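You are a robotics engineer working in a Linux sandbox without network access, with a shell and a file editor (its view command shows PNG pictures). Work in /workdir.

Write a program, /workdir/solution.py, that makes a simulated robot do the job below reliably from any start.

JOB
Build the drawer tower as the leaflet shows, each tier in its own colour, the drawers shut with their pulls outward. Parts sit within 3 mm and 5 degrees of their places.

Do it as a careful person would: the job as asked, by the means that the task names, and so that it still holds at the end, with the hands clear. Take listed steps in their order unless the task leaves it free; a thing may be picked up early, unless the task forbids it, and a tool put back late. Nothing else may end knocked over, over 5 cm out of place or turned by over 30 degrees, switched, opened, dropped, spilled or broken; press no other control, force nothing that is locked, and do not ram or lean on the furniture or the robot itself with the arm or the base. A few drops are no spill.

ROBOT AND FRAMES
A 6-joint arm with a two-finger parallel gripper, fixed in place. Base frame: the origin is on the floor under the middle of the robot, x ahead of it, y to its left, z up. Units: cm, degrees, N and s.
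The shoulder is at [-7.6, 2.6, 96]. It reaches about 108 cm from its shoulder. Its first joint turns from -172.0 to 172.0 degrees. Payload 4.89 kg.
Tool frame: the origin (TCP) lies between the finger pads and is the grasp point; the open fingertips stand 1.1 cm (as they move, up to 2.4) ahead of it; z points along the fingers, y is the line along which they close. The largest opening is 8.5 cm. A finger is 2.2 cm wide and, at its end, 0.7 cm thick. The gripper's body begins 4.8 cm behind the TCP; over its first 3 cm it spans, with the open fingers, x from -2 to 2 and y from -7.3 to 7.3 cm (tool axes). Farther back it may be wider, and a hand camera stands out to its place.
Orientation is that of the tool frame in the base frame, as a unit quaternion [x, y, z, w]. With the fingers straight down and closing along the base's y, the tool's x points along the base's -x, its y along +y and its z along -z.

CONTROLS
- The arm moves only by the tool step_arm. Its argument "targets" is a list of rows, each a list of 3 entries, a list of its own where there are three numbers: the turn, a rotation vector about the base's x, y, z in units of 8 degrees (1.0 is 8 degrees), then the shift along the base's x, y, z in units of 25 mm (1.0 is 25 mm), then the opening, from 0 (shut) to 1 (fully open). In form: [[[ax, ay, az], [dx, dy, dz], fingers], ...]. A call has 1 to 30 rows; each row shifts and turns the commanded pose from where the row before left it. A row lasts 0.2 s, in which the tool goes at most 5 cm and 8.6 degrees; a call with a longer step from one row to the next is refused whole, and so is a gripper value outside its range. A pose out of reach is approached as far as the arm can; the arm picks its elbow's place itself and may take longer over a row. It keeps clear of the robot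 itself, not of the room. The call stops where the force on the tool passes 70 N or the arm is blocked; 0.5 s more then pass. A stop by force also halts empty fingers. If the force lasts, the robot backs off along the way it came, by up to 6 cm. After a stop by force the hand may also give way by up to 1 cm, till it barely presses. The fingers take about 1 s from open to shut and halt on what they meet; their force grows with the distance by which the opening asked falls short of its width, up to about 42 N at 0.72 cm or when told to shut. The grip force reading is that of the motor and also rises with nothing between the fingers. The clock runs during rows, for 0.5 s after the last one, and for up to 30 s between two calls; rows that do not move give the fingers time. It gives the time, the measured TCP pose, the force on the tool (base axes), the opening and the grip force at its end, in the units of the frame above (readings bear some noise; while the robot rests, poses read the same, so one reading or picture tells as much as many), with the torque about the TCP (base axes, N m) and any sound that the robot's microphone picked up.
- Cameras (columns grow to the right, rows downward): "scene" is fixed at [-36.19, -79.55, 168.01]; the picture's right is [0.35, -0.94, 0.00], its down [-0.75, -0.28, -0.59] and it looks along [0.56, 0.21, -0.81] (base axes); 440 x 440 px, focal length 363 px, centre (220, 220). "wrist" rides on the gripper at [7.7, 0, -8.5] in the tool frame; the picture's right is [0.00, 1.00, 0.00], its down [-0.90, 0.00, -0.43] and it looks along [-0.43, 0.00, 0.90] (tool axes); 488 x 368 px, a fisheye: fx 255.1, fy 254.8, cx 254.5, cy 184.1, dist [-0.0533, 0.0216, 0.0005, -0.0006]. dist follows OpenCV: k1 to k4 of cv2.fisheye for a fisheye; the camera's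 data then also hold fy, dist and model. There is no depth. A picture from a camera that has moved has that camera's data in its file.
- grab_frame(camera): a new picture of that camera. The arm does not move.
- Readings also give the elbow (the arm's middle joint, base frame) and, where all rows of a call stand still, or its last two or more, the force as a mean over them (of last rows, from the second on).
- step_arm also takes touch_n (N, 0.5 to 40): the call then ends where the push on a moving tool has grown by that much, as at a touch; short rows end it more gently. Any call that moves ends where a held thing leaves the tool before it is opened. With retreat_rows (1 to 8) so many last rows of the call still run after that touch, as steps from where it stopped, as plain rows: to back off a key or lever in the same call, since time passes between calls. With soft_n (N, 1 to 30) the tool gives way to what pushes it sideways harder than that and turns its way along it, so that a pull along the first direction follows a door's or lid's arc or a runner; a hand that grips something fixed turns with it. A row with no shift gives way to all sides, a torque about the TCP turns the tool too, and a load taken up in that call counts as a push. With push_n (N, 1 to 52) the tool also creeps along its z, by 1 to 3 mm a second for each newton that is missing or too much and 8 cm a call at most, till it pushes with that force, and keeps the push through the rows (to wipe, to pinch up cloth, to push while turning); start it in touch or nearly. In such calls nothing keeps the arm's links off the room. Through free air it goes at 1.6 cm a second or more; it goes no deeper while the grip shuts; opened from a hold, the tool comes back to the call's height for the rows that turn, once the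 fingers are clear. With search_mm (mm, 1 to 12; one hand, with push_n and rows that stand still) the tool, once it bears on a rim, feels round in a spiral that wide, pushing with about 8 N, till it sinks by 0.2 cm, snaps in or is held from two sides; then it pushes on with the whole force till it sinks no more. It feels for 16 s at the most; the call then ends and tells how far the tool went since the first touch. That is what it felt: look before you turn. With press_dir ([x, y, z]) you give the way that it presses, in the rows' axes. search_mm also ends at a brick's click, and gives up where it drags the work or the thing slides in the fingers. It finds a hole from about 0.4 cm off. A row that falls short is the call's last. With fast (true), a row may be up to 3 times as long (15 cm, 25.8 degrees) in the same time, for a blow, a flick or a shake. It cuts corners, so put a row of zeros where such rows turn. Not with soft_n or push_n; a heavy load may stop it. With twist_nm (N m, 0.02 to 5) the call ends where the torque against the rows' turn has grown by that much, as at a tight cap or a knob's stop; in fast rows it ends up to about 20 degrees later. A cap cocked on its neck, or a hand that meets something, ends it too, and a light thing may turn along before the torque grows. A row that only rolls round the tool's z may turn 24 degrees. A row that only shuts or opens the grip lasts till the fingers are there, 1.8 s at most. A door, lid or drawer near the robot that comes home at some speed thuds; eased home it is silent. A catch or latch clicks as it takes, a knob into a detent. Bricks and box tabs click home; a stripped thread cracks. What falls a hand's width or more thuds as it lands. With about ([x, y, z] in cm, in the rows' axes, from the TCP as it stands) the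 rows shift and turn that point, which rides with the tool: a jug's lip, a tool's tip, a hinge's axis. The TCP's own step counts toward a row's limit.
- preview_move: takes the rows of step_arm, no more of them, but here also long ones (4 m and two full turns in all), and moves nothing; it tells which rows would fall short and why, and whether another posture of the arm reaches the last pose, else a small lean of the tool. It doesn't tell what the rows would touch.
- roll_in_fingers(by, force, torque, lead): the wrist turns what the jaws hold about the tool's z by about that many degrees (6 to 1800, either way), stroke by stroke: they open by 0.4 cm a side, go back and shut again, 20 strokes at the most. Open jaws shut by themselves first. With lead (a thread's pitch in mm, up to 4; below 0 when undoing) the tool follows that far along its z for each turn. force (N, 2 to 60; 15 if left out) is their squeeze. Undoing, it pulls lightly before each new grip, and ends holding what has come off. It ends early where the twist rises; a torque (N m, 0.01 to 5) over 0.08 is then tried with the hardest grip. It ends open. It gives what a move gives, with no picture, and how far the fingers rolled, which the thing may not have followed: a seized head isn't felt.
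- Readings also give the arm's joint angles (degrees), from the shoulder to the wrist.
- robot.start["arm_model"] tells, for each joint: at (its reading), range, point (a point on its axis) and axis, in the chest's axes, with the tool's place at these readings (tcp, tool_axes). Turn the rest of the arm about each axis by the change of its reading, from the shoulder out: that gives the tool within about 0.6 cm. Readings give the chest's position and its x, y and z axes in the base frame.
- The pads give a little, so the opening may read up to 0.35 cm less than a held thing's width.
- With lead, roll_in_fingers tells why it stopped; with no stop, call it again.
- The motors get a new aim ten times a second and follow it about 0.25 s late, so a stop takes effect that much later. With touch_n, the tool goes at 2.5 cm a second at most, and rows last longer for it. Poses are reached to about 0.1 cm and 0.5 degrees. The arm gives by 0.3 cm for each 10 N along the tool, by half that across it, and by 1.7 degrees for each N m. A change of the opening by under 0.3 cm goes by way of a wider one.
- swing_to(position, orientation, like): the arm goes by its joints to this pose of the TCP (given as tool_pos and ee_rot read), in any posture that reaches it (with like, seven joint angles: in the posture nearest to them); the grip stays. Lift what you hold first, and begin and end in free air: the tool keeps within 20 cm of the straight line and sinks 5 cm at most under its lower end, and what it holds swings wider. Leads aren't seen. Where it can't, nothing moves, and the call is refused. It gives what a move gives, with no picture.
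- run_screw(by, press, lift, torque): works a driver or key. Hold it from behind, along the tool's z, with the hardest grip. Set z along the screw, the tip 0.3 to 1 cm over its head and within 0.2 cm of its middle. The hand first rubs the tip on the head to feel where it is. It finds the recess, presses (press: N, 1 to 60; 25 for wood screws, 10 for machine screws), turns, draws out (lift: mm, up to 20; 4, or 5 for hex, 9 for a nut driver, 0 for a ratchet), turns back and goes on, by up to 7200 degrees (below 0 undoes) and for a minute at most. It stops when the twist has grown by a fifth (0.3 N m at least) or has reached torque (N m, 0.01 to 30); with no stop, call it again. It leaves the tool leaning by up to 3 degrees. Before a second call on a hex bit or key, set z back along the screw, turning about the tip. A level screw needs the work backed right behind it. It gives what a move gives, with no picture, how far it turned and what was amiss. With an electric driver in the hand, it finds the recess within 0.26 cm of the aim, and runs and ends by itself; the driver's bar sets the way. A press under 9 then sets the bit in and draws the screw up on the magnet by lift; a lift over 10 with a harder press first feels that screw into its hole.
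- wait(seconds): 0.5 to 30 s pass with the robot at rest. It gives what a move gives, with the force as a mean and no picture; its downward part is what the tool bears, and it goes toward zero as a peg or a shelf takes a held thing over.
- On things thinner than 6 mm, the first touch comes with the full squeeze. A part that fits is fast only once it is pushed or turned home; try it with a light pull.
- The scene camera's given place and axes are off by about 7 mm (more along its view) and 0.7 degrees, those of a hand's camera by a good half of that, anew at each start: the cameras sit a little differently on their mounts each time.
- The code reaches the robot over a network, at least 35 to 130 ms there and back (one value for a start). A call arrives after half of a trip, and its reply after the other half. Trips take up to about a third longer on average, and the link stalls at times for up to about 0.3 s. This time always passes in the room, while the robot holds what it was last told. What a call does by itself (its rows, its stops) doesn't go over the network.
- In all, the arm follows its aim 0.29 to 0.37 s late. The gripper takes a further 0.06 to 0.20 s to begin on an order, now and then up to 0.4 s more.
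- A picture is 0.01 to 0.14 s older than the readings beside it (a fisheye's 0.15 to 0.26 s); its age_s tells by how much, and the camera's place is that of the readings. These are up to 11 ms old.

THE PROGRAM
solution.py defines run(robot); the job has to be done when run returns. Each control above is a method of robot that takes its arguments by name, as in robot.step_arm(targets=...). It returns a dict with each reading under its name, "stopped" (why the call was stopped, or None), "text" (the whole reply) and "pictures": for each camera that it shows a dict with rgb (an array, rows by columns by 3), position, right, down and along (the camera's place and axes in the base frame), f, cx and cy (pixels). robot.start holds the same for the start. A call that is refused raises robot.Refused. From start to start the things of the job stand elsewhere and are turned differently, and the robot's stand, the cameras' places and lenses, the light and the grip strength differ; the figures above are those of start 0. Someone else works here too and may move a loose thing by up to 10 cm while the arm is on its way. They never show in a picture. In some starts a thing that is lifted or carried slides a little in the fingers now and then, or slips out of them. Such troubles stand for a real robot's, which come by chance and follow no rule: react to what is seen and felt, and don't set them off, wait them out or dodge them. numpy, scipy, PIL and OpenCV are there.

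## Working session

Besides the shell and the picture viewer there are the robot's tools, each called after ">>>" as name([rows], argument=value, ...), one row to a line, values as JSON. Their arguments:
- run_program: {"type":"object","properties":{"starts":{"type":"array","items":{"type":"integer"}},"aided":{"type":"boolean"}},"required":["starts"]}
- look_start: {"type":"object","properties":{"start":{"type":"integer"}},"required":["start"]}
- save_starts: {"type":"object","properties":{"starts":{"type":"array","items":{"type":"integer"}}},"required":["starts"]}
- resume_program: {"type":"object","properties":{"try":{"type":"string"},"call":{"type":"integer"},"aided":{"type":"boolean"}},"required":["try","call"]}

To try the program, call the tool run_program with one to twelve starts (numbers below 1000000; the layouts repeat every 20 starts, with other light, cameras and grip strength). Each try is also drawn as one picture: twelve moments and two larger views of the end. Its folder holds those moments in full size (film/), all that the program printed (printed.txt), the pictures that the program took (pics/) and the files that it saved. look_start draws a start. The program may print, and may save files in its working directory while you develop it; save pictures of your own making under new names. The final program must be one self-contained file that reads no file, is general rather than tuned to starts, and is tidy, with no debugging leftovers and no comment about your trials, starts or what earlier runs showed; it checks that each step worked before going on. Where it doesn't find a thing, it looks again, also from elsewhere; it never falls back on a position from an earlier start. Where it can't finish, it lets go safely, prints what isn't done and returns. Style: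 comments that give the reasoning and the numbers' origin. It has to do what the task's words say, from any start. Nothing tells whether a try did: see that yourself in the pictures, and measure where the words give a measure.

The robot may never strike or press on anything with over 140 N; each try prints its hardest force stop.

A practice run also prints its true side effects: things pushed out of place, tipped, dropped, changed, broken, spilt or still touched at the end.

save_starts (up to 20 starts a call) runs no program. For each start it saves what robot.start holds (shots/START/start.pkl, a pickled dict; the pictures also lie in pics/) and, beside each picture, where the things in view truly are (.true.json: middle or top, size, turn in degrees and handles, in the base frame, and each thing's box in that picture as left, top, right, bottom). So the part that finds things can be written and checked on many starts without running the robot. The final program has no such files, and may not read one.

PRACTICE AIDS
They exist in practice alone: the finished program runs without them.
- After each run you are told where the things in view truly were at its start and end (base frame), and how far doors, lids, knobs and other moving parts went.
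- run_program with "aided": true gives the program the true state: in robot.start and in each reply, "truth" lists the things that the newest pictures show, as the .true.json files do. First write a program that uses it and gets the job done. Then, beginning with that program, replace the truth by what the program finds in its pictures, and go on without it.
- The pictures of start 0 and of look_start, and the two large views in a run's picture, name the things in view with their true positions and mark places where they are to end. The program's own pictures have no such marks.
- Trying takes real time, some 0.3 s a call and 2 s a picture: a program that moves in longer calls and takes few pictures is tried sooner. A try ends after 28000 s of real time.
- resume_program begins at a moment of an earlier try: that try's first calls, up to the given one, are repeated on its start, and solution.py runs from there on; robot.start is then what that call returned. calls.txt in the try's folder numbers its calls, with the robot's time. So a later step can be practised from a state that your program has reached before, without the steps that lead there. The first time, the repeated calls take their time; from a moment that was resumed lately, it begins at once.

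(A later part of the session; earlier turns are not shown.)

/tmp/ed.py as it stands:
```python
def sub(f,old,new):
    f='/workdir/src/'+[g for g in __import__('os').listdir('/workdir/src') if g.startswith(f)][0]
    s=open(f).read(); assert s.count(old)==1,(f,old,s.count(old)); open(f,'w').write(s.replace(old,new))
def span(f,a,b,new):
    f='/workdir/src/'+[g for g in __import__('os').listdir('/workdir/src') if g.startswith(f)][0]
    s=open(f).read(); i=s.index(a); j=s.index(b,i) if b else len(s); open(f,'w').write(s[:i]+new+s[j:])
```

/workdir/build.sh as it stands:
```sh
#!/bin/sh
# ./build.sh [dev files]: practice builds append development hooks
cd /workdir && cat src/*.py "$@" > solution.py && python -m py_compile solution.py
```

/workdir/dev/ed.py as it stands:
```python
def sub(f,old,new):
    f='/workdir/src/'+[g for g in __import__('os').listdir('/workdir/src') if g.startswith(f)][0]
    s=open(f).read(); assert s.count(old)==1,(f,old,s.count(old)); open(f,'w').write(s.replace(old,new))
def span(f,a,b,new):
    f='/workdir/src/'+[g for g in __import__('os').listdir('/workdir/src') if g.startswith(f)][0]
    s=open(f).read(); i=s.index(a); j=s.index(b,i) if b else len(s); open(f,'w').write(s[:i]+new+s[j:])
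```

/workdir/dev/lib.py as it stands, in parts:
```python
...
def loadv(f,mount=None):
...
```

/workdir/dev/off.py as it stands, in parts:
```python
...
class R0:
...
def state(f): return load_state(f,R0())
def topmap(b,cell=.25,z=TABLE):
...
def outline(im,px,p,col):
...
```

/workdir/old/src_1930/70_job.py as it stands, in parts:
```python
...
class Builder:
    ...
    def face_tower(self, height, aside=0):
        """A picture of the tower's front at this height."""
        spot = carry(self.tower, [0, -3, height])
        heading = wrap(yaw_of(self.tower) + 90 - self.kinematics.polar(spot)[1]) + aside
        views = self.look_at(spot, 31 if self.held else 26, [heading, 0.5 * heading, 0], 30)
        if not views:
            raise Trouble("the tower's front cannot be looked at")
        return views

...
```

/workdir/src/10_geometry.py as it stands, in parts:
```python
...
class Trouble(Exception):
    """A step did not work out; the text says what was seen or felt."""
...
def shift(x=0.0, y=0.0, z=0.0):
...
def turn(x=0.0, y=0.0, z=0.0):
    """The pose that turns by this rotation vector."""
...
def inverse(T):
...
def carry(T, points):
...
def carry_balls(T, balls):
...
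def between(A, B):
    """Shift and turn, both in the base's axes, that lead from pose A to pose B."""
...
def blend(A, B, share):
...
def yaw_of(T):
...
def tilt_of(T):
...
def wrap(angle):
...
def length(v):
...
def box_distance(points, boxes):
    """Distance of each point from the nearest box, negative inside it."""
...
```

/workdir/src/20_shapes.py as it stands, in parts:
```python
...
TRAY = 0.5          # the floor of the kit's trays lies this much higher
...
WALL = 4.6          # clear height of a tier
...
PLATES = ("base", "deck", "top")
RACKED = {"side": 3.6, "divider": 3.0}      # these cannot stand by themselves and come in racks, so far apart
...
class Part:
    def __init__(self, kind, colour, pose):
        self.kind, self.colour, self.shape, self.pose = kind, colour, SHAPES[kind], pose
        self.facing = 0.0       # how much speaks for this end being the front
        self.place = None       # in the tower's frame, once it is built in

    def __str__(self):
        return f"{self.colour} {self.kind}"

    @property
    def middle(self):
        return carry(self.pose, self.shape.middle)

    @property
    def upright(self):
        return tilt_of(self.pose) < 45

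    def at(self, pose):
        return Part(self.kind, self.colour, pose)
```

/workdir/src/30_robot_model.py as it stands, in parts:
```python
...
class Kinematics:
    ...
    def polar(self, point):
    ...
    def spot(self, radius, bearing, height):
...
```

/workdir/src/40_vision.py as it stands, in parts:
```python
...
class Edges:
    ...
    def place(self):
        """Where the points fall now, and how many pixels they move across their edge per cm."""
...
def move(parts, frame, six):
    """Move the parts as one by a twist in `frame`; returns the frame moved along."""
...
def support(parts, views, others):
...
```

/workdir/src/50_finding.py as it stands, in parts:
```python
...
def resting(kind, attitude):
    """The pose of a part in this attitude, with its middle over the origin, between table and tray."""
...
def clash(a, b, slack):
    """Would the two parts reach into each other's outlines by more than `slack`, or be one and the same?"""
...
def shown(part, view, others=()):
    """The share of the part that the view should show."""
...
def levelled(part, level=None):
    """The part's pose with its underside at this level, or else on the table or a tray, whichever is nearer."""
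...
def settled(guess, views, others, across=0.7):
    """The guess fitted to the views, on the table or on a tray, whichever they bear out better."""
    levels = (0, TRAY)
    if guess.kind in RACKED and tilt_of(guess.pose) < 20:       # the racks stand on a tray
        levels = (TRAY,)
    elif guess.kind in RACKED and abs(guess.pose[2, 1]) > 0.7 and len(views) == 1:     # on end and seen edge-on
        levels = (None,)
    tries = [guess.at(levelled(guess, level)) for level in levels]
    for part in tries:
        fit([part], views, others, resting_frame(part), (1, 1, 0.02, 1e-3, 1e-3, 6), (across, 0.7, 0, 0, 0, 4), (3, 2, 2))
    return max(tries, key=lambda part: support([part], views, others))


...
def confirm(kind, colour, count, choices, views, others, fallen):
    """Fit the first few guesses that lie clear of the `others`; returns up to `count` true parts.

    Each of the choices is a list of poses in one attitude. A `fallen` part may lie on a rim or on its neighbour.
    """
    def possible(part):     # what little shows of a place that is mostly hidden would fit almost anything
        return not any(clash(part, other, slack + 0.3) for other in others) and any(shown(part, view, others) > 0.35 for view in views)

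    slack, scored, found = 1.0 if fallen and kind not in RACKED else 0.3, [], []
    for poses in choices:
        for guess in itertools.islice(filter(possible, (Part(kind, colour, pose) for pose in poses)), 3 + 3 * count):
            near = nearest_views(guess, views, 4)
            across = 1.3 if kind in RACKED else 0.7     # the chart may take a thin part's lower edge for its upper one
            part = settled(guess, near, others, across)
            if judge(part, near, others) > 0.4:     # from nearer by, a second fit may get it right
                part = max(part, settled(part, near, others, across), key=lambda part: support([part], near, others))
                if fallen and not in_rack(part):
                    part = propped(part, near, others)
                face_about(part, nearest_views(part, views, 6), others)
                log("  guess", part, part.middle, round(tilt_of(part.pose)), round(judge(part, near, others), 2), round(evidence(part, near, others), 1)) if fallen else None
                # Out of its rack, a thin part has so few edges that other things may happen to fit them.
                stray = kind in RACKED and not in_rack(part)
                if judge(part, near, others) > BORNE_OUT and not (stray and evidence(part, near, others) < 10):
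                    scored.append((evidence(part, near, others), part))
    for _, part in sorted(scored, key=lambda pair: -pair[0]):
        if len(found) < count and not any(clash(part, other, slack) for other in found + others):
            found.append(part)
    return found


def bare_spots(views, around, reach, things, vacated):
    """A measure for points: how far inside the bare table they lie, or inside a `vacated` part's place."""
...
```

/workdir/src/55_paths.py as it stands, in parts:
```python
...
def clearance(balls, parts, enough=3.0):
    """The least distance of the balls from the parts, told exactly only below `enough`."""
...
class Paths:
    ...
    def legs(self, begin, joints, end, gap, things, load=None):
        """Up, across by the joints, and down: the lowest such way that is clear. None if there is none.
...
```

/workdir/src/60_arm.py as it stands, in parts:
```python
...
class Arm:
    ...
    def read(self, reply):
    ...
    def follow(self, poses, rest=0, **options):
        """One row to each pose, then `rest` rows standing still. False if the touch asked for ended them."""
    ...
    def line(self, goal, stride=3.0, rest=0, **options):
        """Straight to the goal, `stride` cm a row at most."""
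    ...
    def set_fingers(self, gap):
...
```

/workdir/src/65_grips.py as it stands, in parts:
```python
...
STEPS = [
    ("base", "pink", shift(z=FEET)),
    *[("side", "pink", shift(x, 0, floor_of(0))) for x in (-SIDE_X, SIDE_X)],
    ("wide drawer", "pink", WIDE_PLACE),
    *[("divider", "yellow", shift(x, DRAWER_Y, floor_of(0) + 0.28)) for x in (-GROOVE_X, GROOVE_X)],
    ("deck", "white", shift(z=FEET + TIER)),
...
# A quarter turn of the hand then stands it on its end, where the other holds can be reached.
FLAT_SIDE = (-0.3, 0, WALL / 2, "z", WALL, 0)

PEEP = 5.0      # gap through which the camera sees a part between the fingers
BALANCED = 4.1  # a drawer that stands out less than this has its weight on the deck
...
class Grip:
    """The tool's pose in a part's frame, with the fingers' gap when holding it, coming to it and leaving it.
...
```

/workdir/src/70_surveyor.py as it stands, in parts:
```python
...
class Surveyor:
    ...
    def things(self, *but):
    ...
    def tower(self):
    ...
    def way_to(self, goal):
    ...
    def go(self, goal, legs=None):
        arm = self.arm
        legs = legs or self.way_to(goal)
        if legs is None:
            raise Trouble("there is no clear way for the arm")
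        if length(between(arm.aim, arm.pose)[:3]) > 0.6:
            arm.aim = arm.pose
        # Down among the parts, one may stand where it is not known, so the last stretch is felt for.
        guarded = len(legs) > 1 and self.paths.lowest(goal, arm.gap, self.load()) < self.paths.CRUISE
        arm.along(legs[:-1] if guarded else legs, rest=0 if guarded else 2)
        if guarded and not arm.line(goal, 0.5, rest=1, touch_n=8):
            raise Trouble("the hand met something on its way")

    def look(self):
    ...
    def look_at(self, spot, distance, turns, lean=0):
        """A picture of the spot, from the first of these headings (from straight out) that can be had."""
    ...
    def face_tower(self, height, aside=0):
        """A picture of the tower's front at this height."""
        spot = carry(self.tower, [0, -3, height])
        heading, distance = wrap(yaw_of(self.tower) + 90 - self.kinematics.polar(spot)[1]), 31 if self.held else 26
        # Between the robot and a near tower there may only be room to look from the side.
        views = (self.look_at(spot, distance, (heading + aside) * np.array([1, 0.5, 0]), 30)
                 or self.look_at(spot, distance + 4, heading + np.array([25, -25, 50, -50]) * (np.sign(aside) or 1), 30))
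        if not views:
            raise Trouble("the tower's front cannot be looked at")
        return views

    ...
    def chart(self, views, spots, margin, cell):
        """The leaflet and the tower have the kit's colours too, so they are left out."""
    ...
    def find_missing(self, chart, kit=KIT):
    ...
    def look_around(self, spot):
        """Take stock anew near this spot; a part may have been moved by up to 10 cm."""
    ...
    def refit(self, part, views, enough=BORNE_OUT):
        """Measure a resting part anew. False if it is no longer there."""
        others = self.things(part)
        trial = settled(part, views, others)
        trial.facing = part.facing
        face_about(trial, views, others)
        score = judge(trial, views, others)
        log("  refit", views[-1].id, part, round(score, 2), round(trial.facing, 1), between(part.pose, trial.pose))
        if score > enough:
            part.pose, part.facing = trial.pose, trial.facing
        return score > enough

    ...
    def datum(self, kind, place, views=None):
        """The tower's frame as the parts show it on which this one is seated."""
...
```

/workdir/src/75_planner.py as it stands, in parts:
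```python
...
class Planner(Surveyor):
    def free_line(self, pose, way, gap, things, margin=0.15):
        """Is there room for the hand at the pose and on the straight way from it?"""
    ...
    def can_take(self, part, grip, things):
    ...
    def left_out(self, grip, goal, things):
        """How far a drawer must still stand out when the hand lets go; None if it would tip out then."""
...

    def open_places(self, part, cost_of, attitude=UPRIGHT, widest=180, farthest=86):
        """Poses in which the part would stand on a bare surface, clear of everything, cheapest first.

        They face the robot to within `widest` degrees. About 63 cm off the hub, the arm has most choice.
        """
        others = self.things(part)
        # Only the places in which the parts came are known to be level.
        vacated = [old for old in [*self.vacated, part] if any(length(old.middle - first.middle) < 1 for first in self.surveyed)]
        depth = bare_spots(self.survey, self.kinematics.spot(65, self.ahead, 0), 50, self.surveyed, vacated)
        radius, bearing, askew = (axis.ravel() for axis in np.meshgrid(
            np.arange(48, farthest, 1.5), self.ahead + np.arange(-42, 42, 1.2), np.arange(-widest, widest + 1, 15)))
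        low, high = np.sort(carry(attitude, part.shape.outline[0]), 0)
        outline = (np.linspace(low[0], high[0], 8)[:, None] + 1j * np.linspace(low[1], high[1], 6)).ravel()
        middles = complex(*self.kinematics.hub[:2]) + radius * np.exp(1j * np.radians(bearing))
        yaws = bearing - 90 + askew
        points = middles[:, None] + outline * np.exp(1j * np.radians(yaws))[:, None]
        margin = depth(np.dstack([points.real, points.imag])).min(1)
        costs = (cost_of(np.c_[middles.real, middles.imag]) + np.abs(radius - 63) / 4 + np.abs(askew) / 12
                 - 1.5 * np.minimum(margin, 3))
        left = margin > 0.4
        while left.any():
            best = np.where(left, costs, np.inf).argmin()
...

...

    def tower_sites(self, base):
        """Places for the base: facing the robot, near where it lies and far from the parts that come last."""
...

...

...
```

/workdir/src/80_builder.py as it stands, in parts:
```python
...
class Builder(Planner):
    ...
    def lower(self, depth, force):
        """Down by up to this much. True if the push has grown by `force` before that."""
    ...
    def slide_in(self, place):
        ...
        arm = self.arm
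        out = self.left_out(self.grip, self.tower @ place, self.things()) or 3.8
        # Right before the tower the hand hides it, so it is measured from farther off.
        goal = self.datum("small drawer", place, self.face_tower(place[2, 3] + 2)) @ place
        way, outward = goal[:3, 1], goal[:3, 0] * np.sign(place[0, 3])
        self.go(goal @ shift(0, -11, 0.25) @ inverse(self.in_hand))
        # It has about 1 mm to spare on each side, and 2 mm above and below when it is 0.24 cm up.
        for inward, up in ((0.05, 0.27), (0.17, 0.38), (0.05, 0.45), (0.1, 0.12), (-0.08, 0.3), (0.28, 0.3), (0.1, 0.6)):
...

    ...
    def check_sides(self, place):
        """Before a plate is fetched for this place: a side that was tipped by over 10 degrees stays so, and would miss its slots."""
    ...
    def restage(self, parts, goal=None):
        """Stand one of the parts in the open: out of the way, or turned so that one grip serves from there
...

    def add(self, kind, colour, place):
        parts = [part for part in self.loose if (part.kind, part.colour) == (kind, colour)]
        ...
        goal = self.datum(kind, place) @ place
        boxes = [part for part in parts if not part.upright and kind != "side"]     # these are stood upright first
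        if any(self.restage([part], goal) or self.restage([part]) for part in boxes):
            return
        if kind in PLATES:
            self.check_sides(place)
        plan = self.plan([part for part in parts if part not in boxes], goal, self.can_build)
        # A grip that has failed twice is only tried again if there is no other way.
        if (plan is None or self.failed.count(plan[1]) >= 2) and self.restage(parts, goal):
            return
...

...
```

View /workdir/v/a.png

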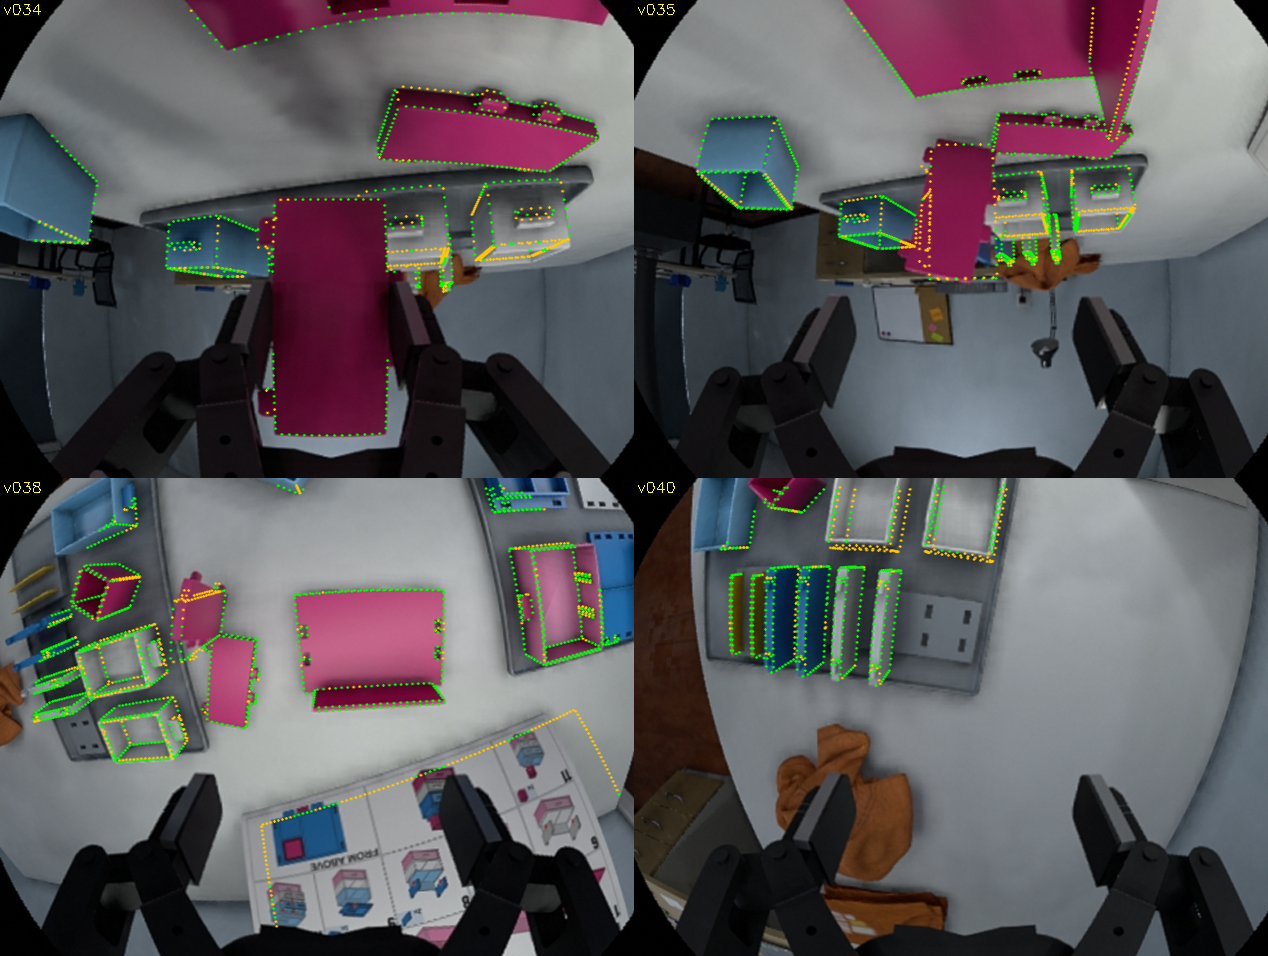

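```bash
cd /workdir; sed -n 140,175p src/20_shapes.py; cat > /tmp/p.py <<'EOF'
exec(open('dev/ed.py').read())
# finding: fallen sides may lie on their neighbours
sub('50','''    def possible(part):     # what little shows of a place that is mostly hidden would fit almost anything
        return not any(clash(part, other, slack + 0.3) for other in others) and any(shown(part, view, others) > 0.35 for view in views)

    slack, scored, found = 1.0 if fallen and kind not in RACKED else 0.3, [], []
''','''    def clear_of(things, part, more=0):
        slack = 1.0 if fallen and not (kind in RACKED and part.upright) else 0.3
        return not any(clash(part, thing, slack + more) for thing in things)

    def possible(part):     # what little shows of a place that is mostly hidden would fit almost anything
        return clear_of(others, part, 0.3) and any(shown(part, view, others) > 0.35 for view in views)

    scored, found = [], []
''')
sub('50','''not any(clash(part, other, slack) for other in found + others):''','''clear_of(found + others, part):''')
sub('50','''    levels = (0, TRAY)
    if guess.kind in RACKED and tilt_of(guess.pose) < 20:       # the racks stand on a tray
        levels = (TRAY,)
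    elif guess.kind in RACKED and abs(guess.pose[2, 1]) > 0.7 and len(views) == 1:     # on end and seen edge-on
        levels = (None,)
''','''    levels = (TRAY,) if guess.kind in RACKED and tilt_of(guess.pose) < 20 else (0, TRAY)    # the racks stand on a tray
''')
sub('70','''        trial = settled(part, views, others)
        trial.facing''','''        trial = settled(part, views, others)
        if part.on_end:     # it is mostly seen edge-on, so its place was known best when it was put down
            trial = max(part, trial, key=lambda one: support([one], views, others) + 0.15 * (one is part)).copy()
        trial.facing''')
sub('70','''.copy()
        trial.facing''','''
            trial = part.at(trial.pose)
        trial.facing''')
sub('70','''        if guarded and not arm.line(goal, 0.5, rest=1, touch_n=8):
''','''        if guarded and not arm.line(goal, 0.5, rest=1, touch_n=8):
            arm.line(legs[-2][-1], stride=1.0)
''')
sub('20','''    def __str__(self):''','''    @property
    def on_end(self):
        return self.kind == "side" and abs(self.pose[2, 1]) > 0.7

    def __str__(self):''')
sub('65','''FLAT_SIDE = (-0.3, 0, WALL / 2, "z", WALL, 0)
''','''FLAT_SIDE = (-0.3, 0, WALL / 2, "z", WALL, 0)
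ON_FACE = (0.435, 0, WALL / 2, "z", 2.0, 0)     # not a hold: two fingertips that press on it, to drag it
''')
span('75','''        others = self.things(part)
        # Only the places in which''','''        radius, bearing, askew''','''        others, depth = self.things(part), self.level_ground(part)
''')
sub('75','''    def open_places(self''','''    def level_ground(self, part):
        """See bare_spots. Of the places that parts have left, only those in which they came are known to be level."""
        vacated = [old for old in [*self.vacated, part] if any(length(old.middle - first.middle) < 1 for first in self.surveyed)]
        return bare_spots(self.survey, self.kinematics.spot(65, self.ahead, 0), 50, self.surveyed, vacated)

    def open_places(self''')
sub('75','''        left = margin > 0.4
''','''        left = margin > (1.6 if part.kind == "side" else 0.4)      # on its end, a side topples if it so much as grazes a rim
''')
sub('75','''    def tower_sites(self''','''    def plan_drag(self, side):
        """Fingertips on a flat side, and its shortest way to where it can be pinched: straight on, then turning."""
        others, depth, middle = self.things(side), self.level_ground(side), shift(*side.middle)
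        presses = [Grip(ON_FACE, heading, lean) for lean in (0, -20, 20, -35) for heading in (0, 180, 90, 270)]
        pinches = [Grip(FLAT_SIDE, heading, -45) for heading in (90, 270)]

        def room(pose):     # from the other things, and from rims and the table's edge
            balls = carry_balls(pose, side.shape.balls)
            return np.minimum([clearance(balls, others), depth(balls).min()], 1.5)

        def open_around(pose):      # it may not follow the fingers exactly
            nearby = [levelled(side.at(shift(x, y) @ pose), 0) for x, y in ((1, 0), (-1, 0), (0, 1), (0, -1))]
            return any(all(self.can_take(side.at(near), pinch, others) for near in nearby) for pinch in pinches)

        least = np.minimum(room(side.pose), 0.8) - 0.05
        moves = itertools.product((3, 5, 7, 10, 13, 17), range(0, 360, 20), range(-90, 91, 30))
        for distance, heading, angle in sorted(moves, key=lambda move: move[0] + abs(move[2]) / 12):
            along = shift(*distance * turn(z=heading)[:2, 0])
            way = [side.pose, along @ side.pose, along @ middle @ turn(z=angle) @ inverse(middle) @ side.pose]
            if room(way[-1]).min() < 1.0:
                continue
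            poses = [blend(a, b, share) for a, b in zip(way, way[1:]) for share in np.linspace(0, 1, 9)]
            if all((room(pose) >= least).all() for pose in poses) and open_around(way[-1]):
                for press in presses:
                    if all(self.free_line(pose @ press.tool, np.array([0, 0, 3]), press.width, others, 0.3) for pose in poses[::2]):
                        return press, way[1:]
        return None

    def tower_sites(self''')
sub('80','''    def add(self, kind, colour, place):''','''    def drag(self, side):
        """Draw a side that lies flat into the open. False if there is no way to."""
        arm, plan = self.arm, self.plan_drag(side)
        log("drag", side, side.middle, plan and between(side.pose, plan[1][-1]))
        if plan is None:
            return False
        press, way = plan
        arm.set_fingers(press.width)
        self.go(shift(z=2) @ side.pose @ press.tool)
        if self.lower(3, 3):
            log("  pressed", between(side.pose @ press.tool, arm.pose), arm.force)
            height = shift(z=between(side.pose @ press.tool, arm.pose)[2])
            for pose in way:    # the pads hold better than the table does
                arm.line(height @ pose @ press.tool, stride=0.3, push_n=5, press_dir=[0, 0, -1])
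                log("  dragged", between(pose @ press.tool, arm.pose), arm.force, arm.stopped)
            side.pose, arm.aim = levelled(side.at(way[-1]), 0), arm.pose
        arm.line(shift(z=3) @ arm.aim, stride=1.0)
        self.look_around(side.middle)
        return True

    def add(self, kind, colour, place):''')
sub('80','''        boxes = [part for part in parts if not part.upright and kind != "side"]     # these are stood upright first
        if any(self.restage([part], goal) or self.restage([part]) for part in boxes):
            return
''','''        lying = [part for part in parts if not part.upright and not part.on_end]    # these are stood up first
        if any(self.restage([part], goal) or self.restage([part]) or kind == "side" and self.drag(part) for part in lying):
            return
''')
sub('80','''if part not in boxes]''','''if part not in lying]''')
sub('80','''        if kind in PLATES:
            self.check_sides(place)
''','''        if kind in PLATES:
            self.check_sides(place)
        if kind == "small drawer":      # with the drawer right before it, the hand hides the tower
            self.datum(kind, place, self.face_tower(place[2, 3] + 2))
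''')
sub('80','''        out = self.left_out(self.grip, self.tower @ place, self.things()) or 3.8
        # Right before the tower the hand hides it, so it is measured from farther off.
        goal = self.datum("small drawer", place, self.face_tower(place[2, 3] + 2)) @ place
        way, outward = goal[:3, 1], goal[:3, 0] * np.sign(place[0, 3])
        self.go(goal @ shift(0, -11, 0.25) @ inverse(self.in_hand))
''','''        goal = self.tower @ place
        out = self.left_out(self.grip, goal, self.things()) or 3.8
        way, outward = goal[:3, 1], goal[:3, 0] * np.sign(place[0, 3])
        farther, before = (goal @ shift(0, -distance, 0.25) @ inverse(self.in_hand) for distance in (13, 11))
        self.go(farther if self.way_to(farther) else before)
''')
sub('70','''        heading, distance = wrap(yaw_of(self.tower) + 90 - self.kinematics.polar(spot)[1]), 31 if self.held else 26
''','''        heading = wrap(yaw_of(self.tower) + 90 - self.kinematics.polar(spot)[1])
''')
sub('70','''self.look_at(spot, distance, (heading''','''self.look_at(spot, 26, (heading''')
sub('70','''self.look_at(spot, distance + 4, heading''','''self.look_at(spot, 30, heading''')
EOF
python /tmp/p.py; ./build.sh dev/hook.py; cat > /tmp/a.py <<'EOF'
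exec(open('/workdir/dev/off.py').read())
import time
def log(*a): pass
for f in ('060_start1145/t020.st','060_start1145/t010.st','060_start1150/t010.st'):
    b=state('runs/'+f); b.held=None
    b.loose=[p for p in b.loose if p.upright]
    x,y,yaw=(45.02,-48.57,None) if '1145' in f else (65.74,-2.0,None)
    vs=[loadv('runs/%s/v%03d.pk'%(f.split('/')[0],i)) for i in ((25,26,27) if '1145' in f else (22,23,24))]
    t=time.time(); b.find_missing(b.chart(vs,np.array([x,y,77]),22,.3)); 
    s=[p for p in b.loose if not p.upright]; print(f,[(str(p),p.middle) for p in s],round(time.time()-t,1))
    if not s: continue
    s=s[0]; goal=b.tower@STEPS[len(b.built)][2]
    b.pick=lambda *a:None; b.lay_down=lambda *a:None
    t=time.time(); print(' restage',b.restage([s],goal) or b.restage([s]),round(time.time()-t,1))
    t=time.time(); p=b.plan_drag(s); print(' drag',p and (between(s.pose,p[1][-1]),tilt_of(s.pose@p[0].tool)),round(time.time()-t,1))
    if p:
        s.pose=levelled(s.at(p[1][-1]),0); t=time.time(); print(' restage',b.restage([s],goal),round(time.time()-t,1))
EOF
python /tmp/a.py
```

```text
       ("divider", "yellow", 2)]

PLATES = ("base", "deck", "top")
RACKED = {"side": 3.6, "divider": 3.0}      # these cannot stand by themselves and come in racks, so far apart

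# Turns about z that leave a part looking and fitting the same.
ALIKE = {"side": (0, 180), "divider": (0, 180), "cup": (0, 90, 180, 270)}

# How parts may come to lie after a fall. Their upper side is toward -y, where the hand comes from.
UPRIGHT, ON_BACK = np.eye(4), turn(z=180) @ turn(x=-90)
TUMBLED = {"small drawer": [ON_BACK, turn(y=90) @ ON_BACK, turn(y=-90) @ ON_BACK, turn(y=180)],
           "wide drawer": [ON_BACK], "cup": [ON_BACK],
           "side": [turn(x=90), turn(y=-90)]}       # on its end, and flat


class Part:
    def __init__(self, kind, colour, pose):
        self.kind, self.colour, self.shape, self.pose = kind, colour, SHAPES[kind], pose
        self.facing = 0.0       # how much speaks for this end being the front
        self.place = None       # in the tower's frame, once it is built in

    def __str__(self):
        return f"{self.colour} {self.kind}"

    @property
    def middle(self):
        return carry(self.pose, self.shape.middle)

    @property
    def upright(self):
        return tilt_of(self.pose) < 45

    def at(self, pose):
        return Part(self.kind, self.colour, pose)


060_start1145/t020.st [('pink side', array([ 45.02, -48.57,  75.44]))] 3.0
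 restage False 21.5
 drag None 1.2
060_start1145/t010.st [('pink side', array([ 45.02, -48.57,  75.44]))] 2.4
 restage False 19.4
 drag None 1.1
060_start1150/t010.st [('pink side', array([65.73, -2.01, 75.93]))] 3.7
 restage False 15.8
 drag None 0.9
```

```bash
cd /workdir; cat > /tmp/a.py <<'EOF'
exec(open('/workdir/dev/off.py').read())
def log(*a): pass
ims=[]
for f in ('060_start1145/t010.st','060_start1150/t010.st'):
    b=state('runs/'+f); b.held=None
    x,y,yaw=(45.02,-48.57,None) if '1145' in f else (65.74,-2.0,None)
    vs=[loadv('runs/%s/v%03d.pk'%(f.split('/')[0],i)) for i in ((25,26,27) if '1145' in f else (22,23,24))]
    b.find_missing(b.chart(vs,np.array([x,y,77]),22,.3)); s=[p for p in b.loose if not p.upright][0]
    depth=b.level_ground(s); im,px,ch=topmap(b,.15)
    d=depth(ch.xy); im[d>0,0]//=2; im[d>1.6,2]//=2
    for p in b.things(): outline(im,px,p,(0,0,255))
    ims.append(im)
    balls=carry_balls(s.pose,s.shape.balls); print(clearance(balls,b.things(s)),depth(balls).min())
cv2.imwrite('v/a.png',np.hstack(ims))
EOF
python /tmp/a.py
```

```text
0.3920612688772827 0.0
-0.46001527189609875 1.0
```

View /workdir/v/a.png

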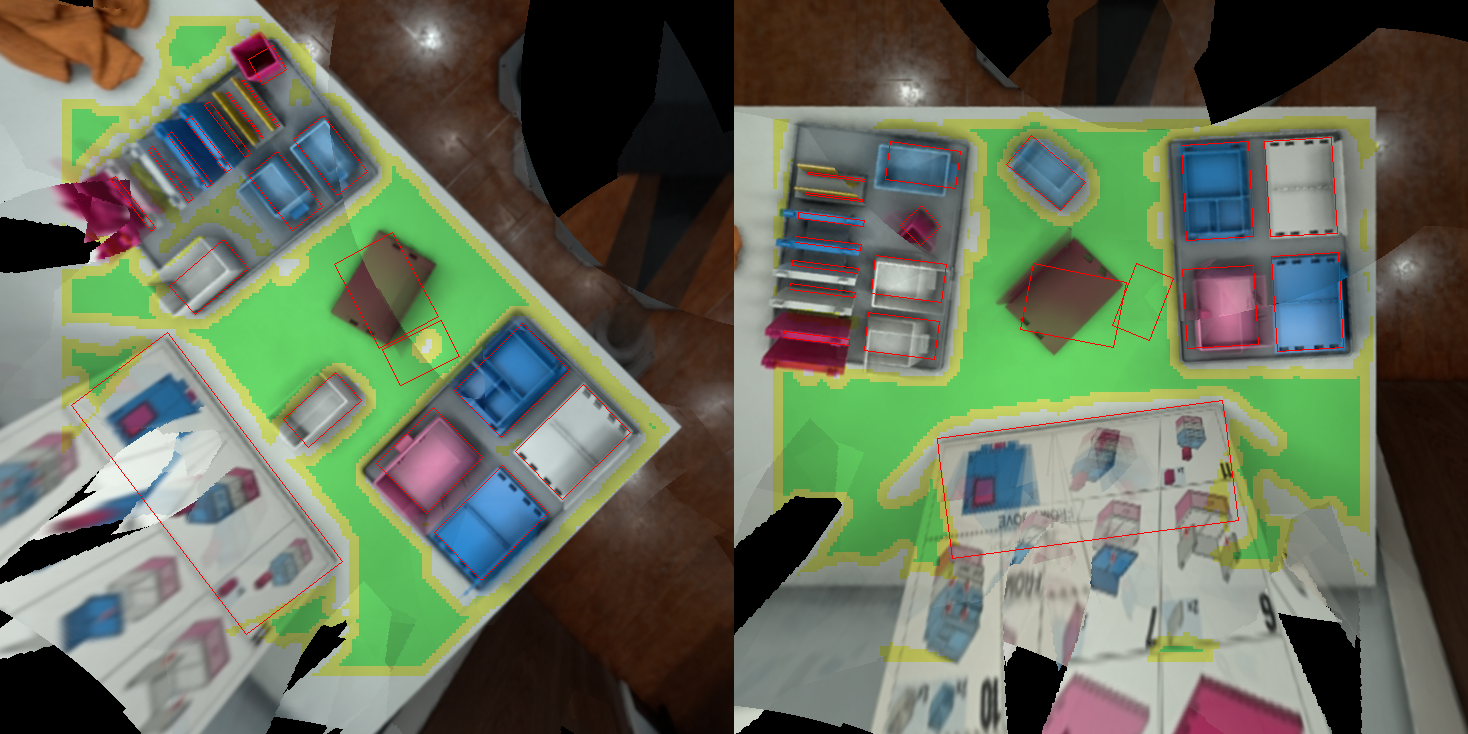

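```bash
cd /workdir; cat > /tmp/p.py <<'EOF'
exec(open('dev/ed.py').read())
span('75','''    def plan_drag(self''','''    def tower_sites(self''','''    def ways_into_open(self, side):
        """Ways for a flat side over the bare table to where it can be pinched, in steps of 1 cm and 10 degrees, shortest first."""
        others, depth, middle = self.things(side), self.level_ground(side), shift(*side.middle)
        pinches = [Grip(FLAT_SIDE, heading, -45) for heading in (90, 270)]

        def room(pose):
            balls = carry_balls(pose, side.shape.balls)
            astir = box_distance(carry(inverse(side.pose), balls[:, :3]), side.shape.outline) > 0
            return clearance(balls, others, 0.6) if depth(balls[astir]).all() else -np.inf

        def in_open(pose, slip):
            poses = [levelled(side.at(pose @ shift(0, y, z)), 0) for y, z in {(slip, 0), (-slip, 0), (0, slip), (0, -slip)}]
            tips = carry(pose, [(0, 0, WALL / 2 + sign * pinches[0].open / 2) for sign in (-1, 1)])
            return depth(tips).min() > slip and any(all(self.can_take(side.at(one), pinch, others) for one in poses) for pinch in pinches)

        queue, met = collections.deque([((0, 0, 0), [side.pose], room(side.pose))]), {(0, 0, 0)}
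        while queue:
            steps, way, clear = queue.popleft()
            if in_open(way[-1], 0.8 * (len(way) > 1)):      # it may not follow the fingers exactly
                yield way
            for x, y, angle in np.add(steps, list(itertools.product((0, -1, 1), repeat=3))):
                if (x, y, angle) not in met and len(way) < 25 and abs(angle) < 10:
                    met.add((x, y, angle))
                    pose = shift(x, y) @ middle @ turn(z=10 * angle) @ inverse(middle) @ side.pose
                    if room(pose) >= min(clear + 0.05, 0.6):
                        queue.append(((x, y, angle), way + [pose], room(pose)))

    def plan_drag(self, side):
        """The fingertips on a flat side and its way into the open. None if it lies there already, or cannot get there."""
        presses = [Grip(ON_FACE, heading, lean) for lean in (0, -20, 20, -35) for heading in (0, 180, 90, 270)]

        def serves(press, poses):
            return all(self.free_line(pose @ press.tool, np.array([0, 0, 3]), press.width, self.things(side), 0.3) for pose in poses)

        presses = [press for press in presses if serves(press, [side.pose])]
        for way in itertools.islice(self.ways_into_open(side), 30 * bool(presses)):
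            if len(way) == 1:
                break
            for press in presses:
                if serves(press, way):
                    return press, way
        return None

''')
span('80','''        if self.lower(3, 3):
            log("  pressed"''','''        arm.line(shift(z=3) @ arm.aim, stride=1.0)
        self.look_around(side''','''        if self.lower(3, 3):
            log("  pressed", between(side.pose @ press.tool, arm.pose), arm.force)
            height = shift(z=between(side.pose @ press.tool, arm.pose)[2])
            poses = [height @ blend(a, b, third / 3) @ press.tool for a, b in zip(way, way[1:]) for third in (1, 2, 3)]
            arm.follow(poses, push_n=5, press_dir=[0, 0, -1])       # the pads hold better than the table does
            log("  dragged", between(way[-1] @ press.tool, arm.pose), arm.force, arm.stopped)
            side.pose, arm.aim = levelled(side.at(way[-1]), 0), arm.pose
''')
sub('80','''        """Draw a side that lies flat into the open. False if there is no way to."""''','''        """Draw a side that lies flat into the open. False if there is no need or no way to."""''')
sub('80','''any(self.restage([part], goal) or self.restage([part]) or kind == "side" and self.drag(part) for part in lying)''','''any(kind == "side" and self.drag(part) or self.restage([part], goal) or self.restage([part]) for part in lying)''')
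EOF
python /tmp/p.py; ./build.sh dev/hook.py; cat > /tmp/a.py <<'EOF'
exec(open('/workdir/dev/off.py').read())
import time
def log(*a): pass
for f in ('060_start1145/t020.st','060_start1145/t010.st','060_start1150/t010.st'):
    b=state('runs/'+f); b.held=None
    b.loose=[p for p in b.loose if p.upright]
    x,y,yaw=(45.02,-48.57,None) if '1145' in f else (65.74,-2.0,None)
    vs=[loadv('runs/%s/v%03d.pk'%(f.split('/')[0],i)) for i in ((25,26,27) if '1145' in f else (22,23,24))]
    t=time.time(); b.find_missing(b.chart(vs,np.array([x,y,77]),22,.3)); 
    s=[p for p in b.loose if not p.upright]; print(f,[(str(p),p.middle) for p in s],round(time.time()-t,1))
    if not s: continue
    s=s[0]; goal=b.tower@STEPS[len(b.built)][2]
    b.pick=lambda *a:None; b.lay_down=lambda *a:None
    t=time.time(); p=b.plan_drag(s); print(' drag',p and (between(s.pose,p[1][-1]),tilt_of(s.pose@p[0].tool)),round(time.time()-t,1))
    if p:
        s.pose=levelled(s.at(p[1][-1]),0); t=time.time(); print(' again',b.plan_drag(s),'restage',b.restage([s],goal),round(time.time()-t,1))
EOF
python /tmp/a.py
```

```text
060_start1145/t020.st [('pink side', array([ 45.02, -48.57,  75.44]))] 2.6
 drag (array([-5.21,  7.11,  0.  ,  0.  , -0.  , 30.  ]), np.float64(179.99999914622634)) 1.5
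 again None restage True 2.2
060_start1145/t010.st [('pink side', array([ 45.02, -48.57,  75.44]))] 2.3
 drag (array([-5.21,  7.11,  0.  ,  0.  ,  0.  , 30.  ]), np.float64(180.0)) 1.5
 again None restage True 1.7
060_start1150/t010.st [('pink side', array([65.73, -2.01, 75.93]))] 5.3
 drag (array([  9.05,   0.71,   0.  ,   0.  ,  -0.  , -30.  ]), np.float64(180.0)) 1.6
 again None restage True 2.3
```

```bash
cd /workdir; cat > dev/e61.py <<'EOF'
# practice only: open the fingers on the way to the tower at some steps, and let the recovery carry on
_go = Builder.go
_plan = {}
def choose(rng):
    if rng.random() < .5: return [rng.choice([1, 2]), rng.choice([7, 8])]
    return [rng.choice([1, 2, 10, 11]), rng.choice([3, 6, 9, 12, 13, 15, 17])]
def go(b, goal, legs=None):
    if b.surveyed and 'rng' not in _plan:
        _plan['rng'] = rng = np.random.default_rng(int(abs(b.loose[0].middle[0]) * 1e5))
        _plan['steps'] = [int(k) for k in choose(rng)]; log('TEST steps', _plan['steps'])
    if b.held and len(b.built) in _plan['steps'] and length(goal[:2, 3] - b.tower[:2, 3]) < 20 and b.held.upright:
        _plan['steps'].remove(len(b.built)); rng = _plan['rng']
        if rng.random() < .6:
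            _go(b, goal, legs)
        else:
            legs = b.way_to(goal); i = int(np.argmax([len(l) for l in legs]))
            b.arm.along(legs[:i] + [legs[i][:int(len(legs[i]) * rng.uniform(.4, 1)) + 1]])
        log('TEST drop', b.held, b.arm.pose[:3, 3], carry(inverse(b.tower), b.arm.pose[:3, 3]))
        b.arm.set_fingers(b.grip.width + .6); b.arm.follow([], 2)
        raise Trouble('practice drop')
    return _go(b, goal, legs)
Builder.go = go
TRIES = 5
EOF
cat > dev/flatmc.py <<'EOF'
exec(open('/workdir/dev/off.py').read())
import time
def log(*a): pass
rng=np.random.default_rng(int(sys.argv[1]))
fs=[f for k in (1,2,7,8,10,11) for f in glob.glob('runs/0[56][045]_start*/s%02d.st'%k) if f[5:8] in ('055','060')]
for f in rng.permutation(fs)[:25]:
    b=state(f); b.barred=[]; kind,col,place=STEPS[len(b.built)]
    s=[p for p in b.loose if (p.kind,p.colour)==(kind,col)][0]; b.vacated.append(s.at(s.pose)); depth=b.level_ground(s)
    for _ in range(300):
        xy=carry(b.tower,[np.sign(place[0,3])*rng.uniform(9,15),rng.uniform(-5,5),0])
        s.pose=levelled(s.at(shift(*xy[:2])@turn(z=yaw_of(b.tower)+rng.normal(0,30)+180*rng.integers(2))@resting('side',turn(y=-90))),0)
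        balls=carry_balls(s.pose,s.shape.balls)
        if clearance(balls,b.things(s))>0 and (depth(balls)>0).mean()>.9: break
    else: print(f,'no room'); continue
    goal=b.tower@place; b.pick=lambda *a:None; b.lay_down=lambda *a:None
    t=time.time(); p=b.plan_drag(s); at=carry(inverse(b.tower),s.middle)
    if p: s.pose=levelled(s.at(p[1][-1]),0)
    print(f[5:],at[:2],'drag',p and len(p[1]),round(time.time()-t),'restage',b.restage([s],goal) or ('via' if b.restage([s]) else False),round(time.time()-t),flush=True)
EOF
./build.sh dev/hook.py dev/e61.py; (nice timeout 900 python dev/flatmc.py 1 > /tmp/mc1.txt 2>&1 &) ; timeout 200 python dev/sim.py 5 2>&1 | tail -4
```

```text
  File "/workdir/src/80_builder.py", line 24, in pick
    self.measure_held(resting=True, enough=enough - 0.12)
    ~~~~~~~~~~~~~~~~~^^^^^^^^^^^^^^^^^^^^^^^^^^^^^^^^^^^^
TypeError: Dry.measure_held() got an unexpected keyword argument 'enough'
```

```bash
cd /workdir; sed -i 's/def measure_held(\(s[a-z]*\),\s*resting=False)/def measure_held(\1,resting=False,enough=0)/' dev/sim.py; grep -n "measure_held" dev/sim.py; timeout 400 python dev/sim.py 5 10 2>&1 | tail -6; cat /tmp/mc1.txt
```

```text
32:    def measure_held(s,resting=0): s.held_view=s.survey[0]; return s.look()
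    s.robot.grab=g.width; s.robot.target=p; s.robot.floor=None; s.picks.append(round(g.cost,1)); super().pick(p,g); s.robot.grab=g.width
                                                                                                 ~~~~~~~~~~~~^^^^^
  File "/workdir/src/80_builder.py", line 24, in pick
    self.measure_held(resting=True, enough=enough - 0.12)
    ~~~~~~~~~~~~~~~~~^^^^^^^^^^^^^^^^^^^^^^^^^^^^^^^^^^^^
TypeError: Dry.measure_held() got an unexpected keyword argument 'enough'
```

```bash
cd /workdir; sed -i 's/def measure_held(s,resting=0)/def measure_held(s,resting=0,enough=0)/' dev/sim.py; timeout 400 python dev/sim.py 5 10 2>&1 | tail -6 | cut -c1-250; cat /tmp/mc1.txt
```

```text
5 ok (array([66., -8.]), 0) robot s 812 cpu 80 [(0.0,), 0.0, 2.0, 0.0, 0.0, 0.0, 0.0, 0.0, 0.0, 0.0, 0.0, 0.0, 0.0, 1.5, (0.0,), 1.5, 0.5, (0.0,), 0.5, 1.0, 'true 2.0'] []
10 ok (array([60., -2.]), 0) robot s 722 cpu 36 [(0.0,), 0.0, 0.0, 0.0, 0.0, 0.0, 0.0, 0.0, 0.0, 0.0, 0.0, 0.0, 0.0, 1.5, 1.5, 0.5, 0.5, 0.0, 'true 2.0'] []
060_start1142/s02.st [11.25 -1.83] drag None 1 restage False 18
060_start1150/s01.st [-11.53  -3.94] drag 12 2 restage True 3
055_start1130/s02.st [11.28  2.25] drag 3 1 restage True 3
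runs/060_start1147/s01.st no room
060_start1146/s02.st [10.42 -0.17] drag None 1 restage False 32
055_start1138/s01.st [-10.45   0.5 ] drag None 1 restage False 19
runs/055_start1144/s01.st no room
runs/055_start1133/s01.st no room
060_start1148/s02.st [11.66  3.89] drag 9 2 restage True 3
060_start1151/s02.st [14.19 -2.92] drag None 1 restage True 2
runs/060_start1142/s01.st no room
runs/060_start1149/s01.st no room
060_start1141/s02.st [11.   -4.18] drag None 1 restage False 18
```

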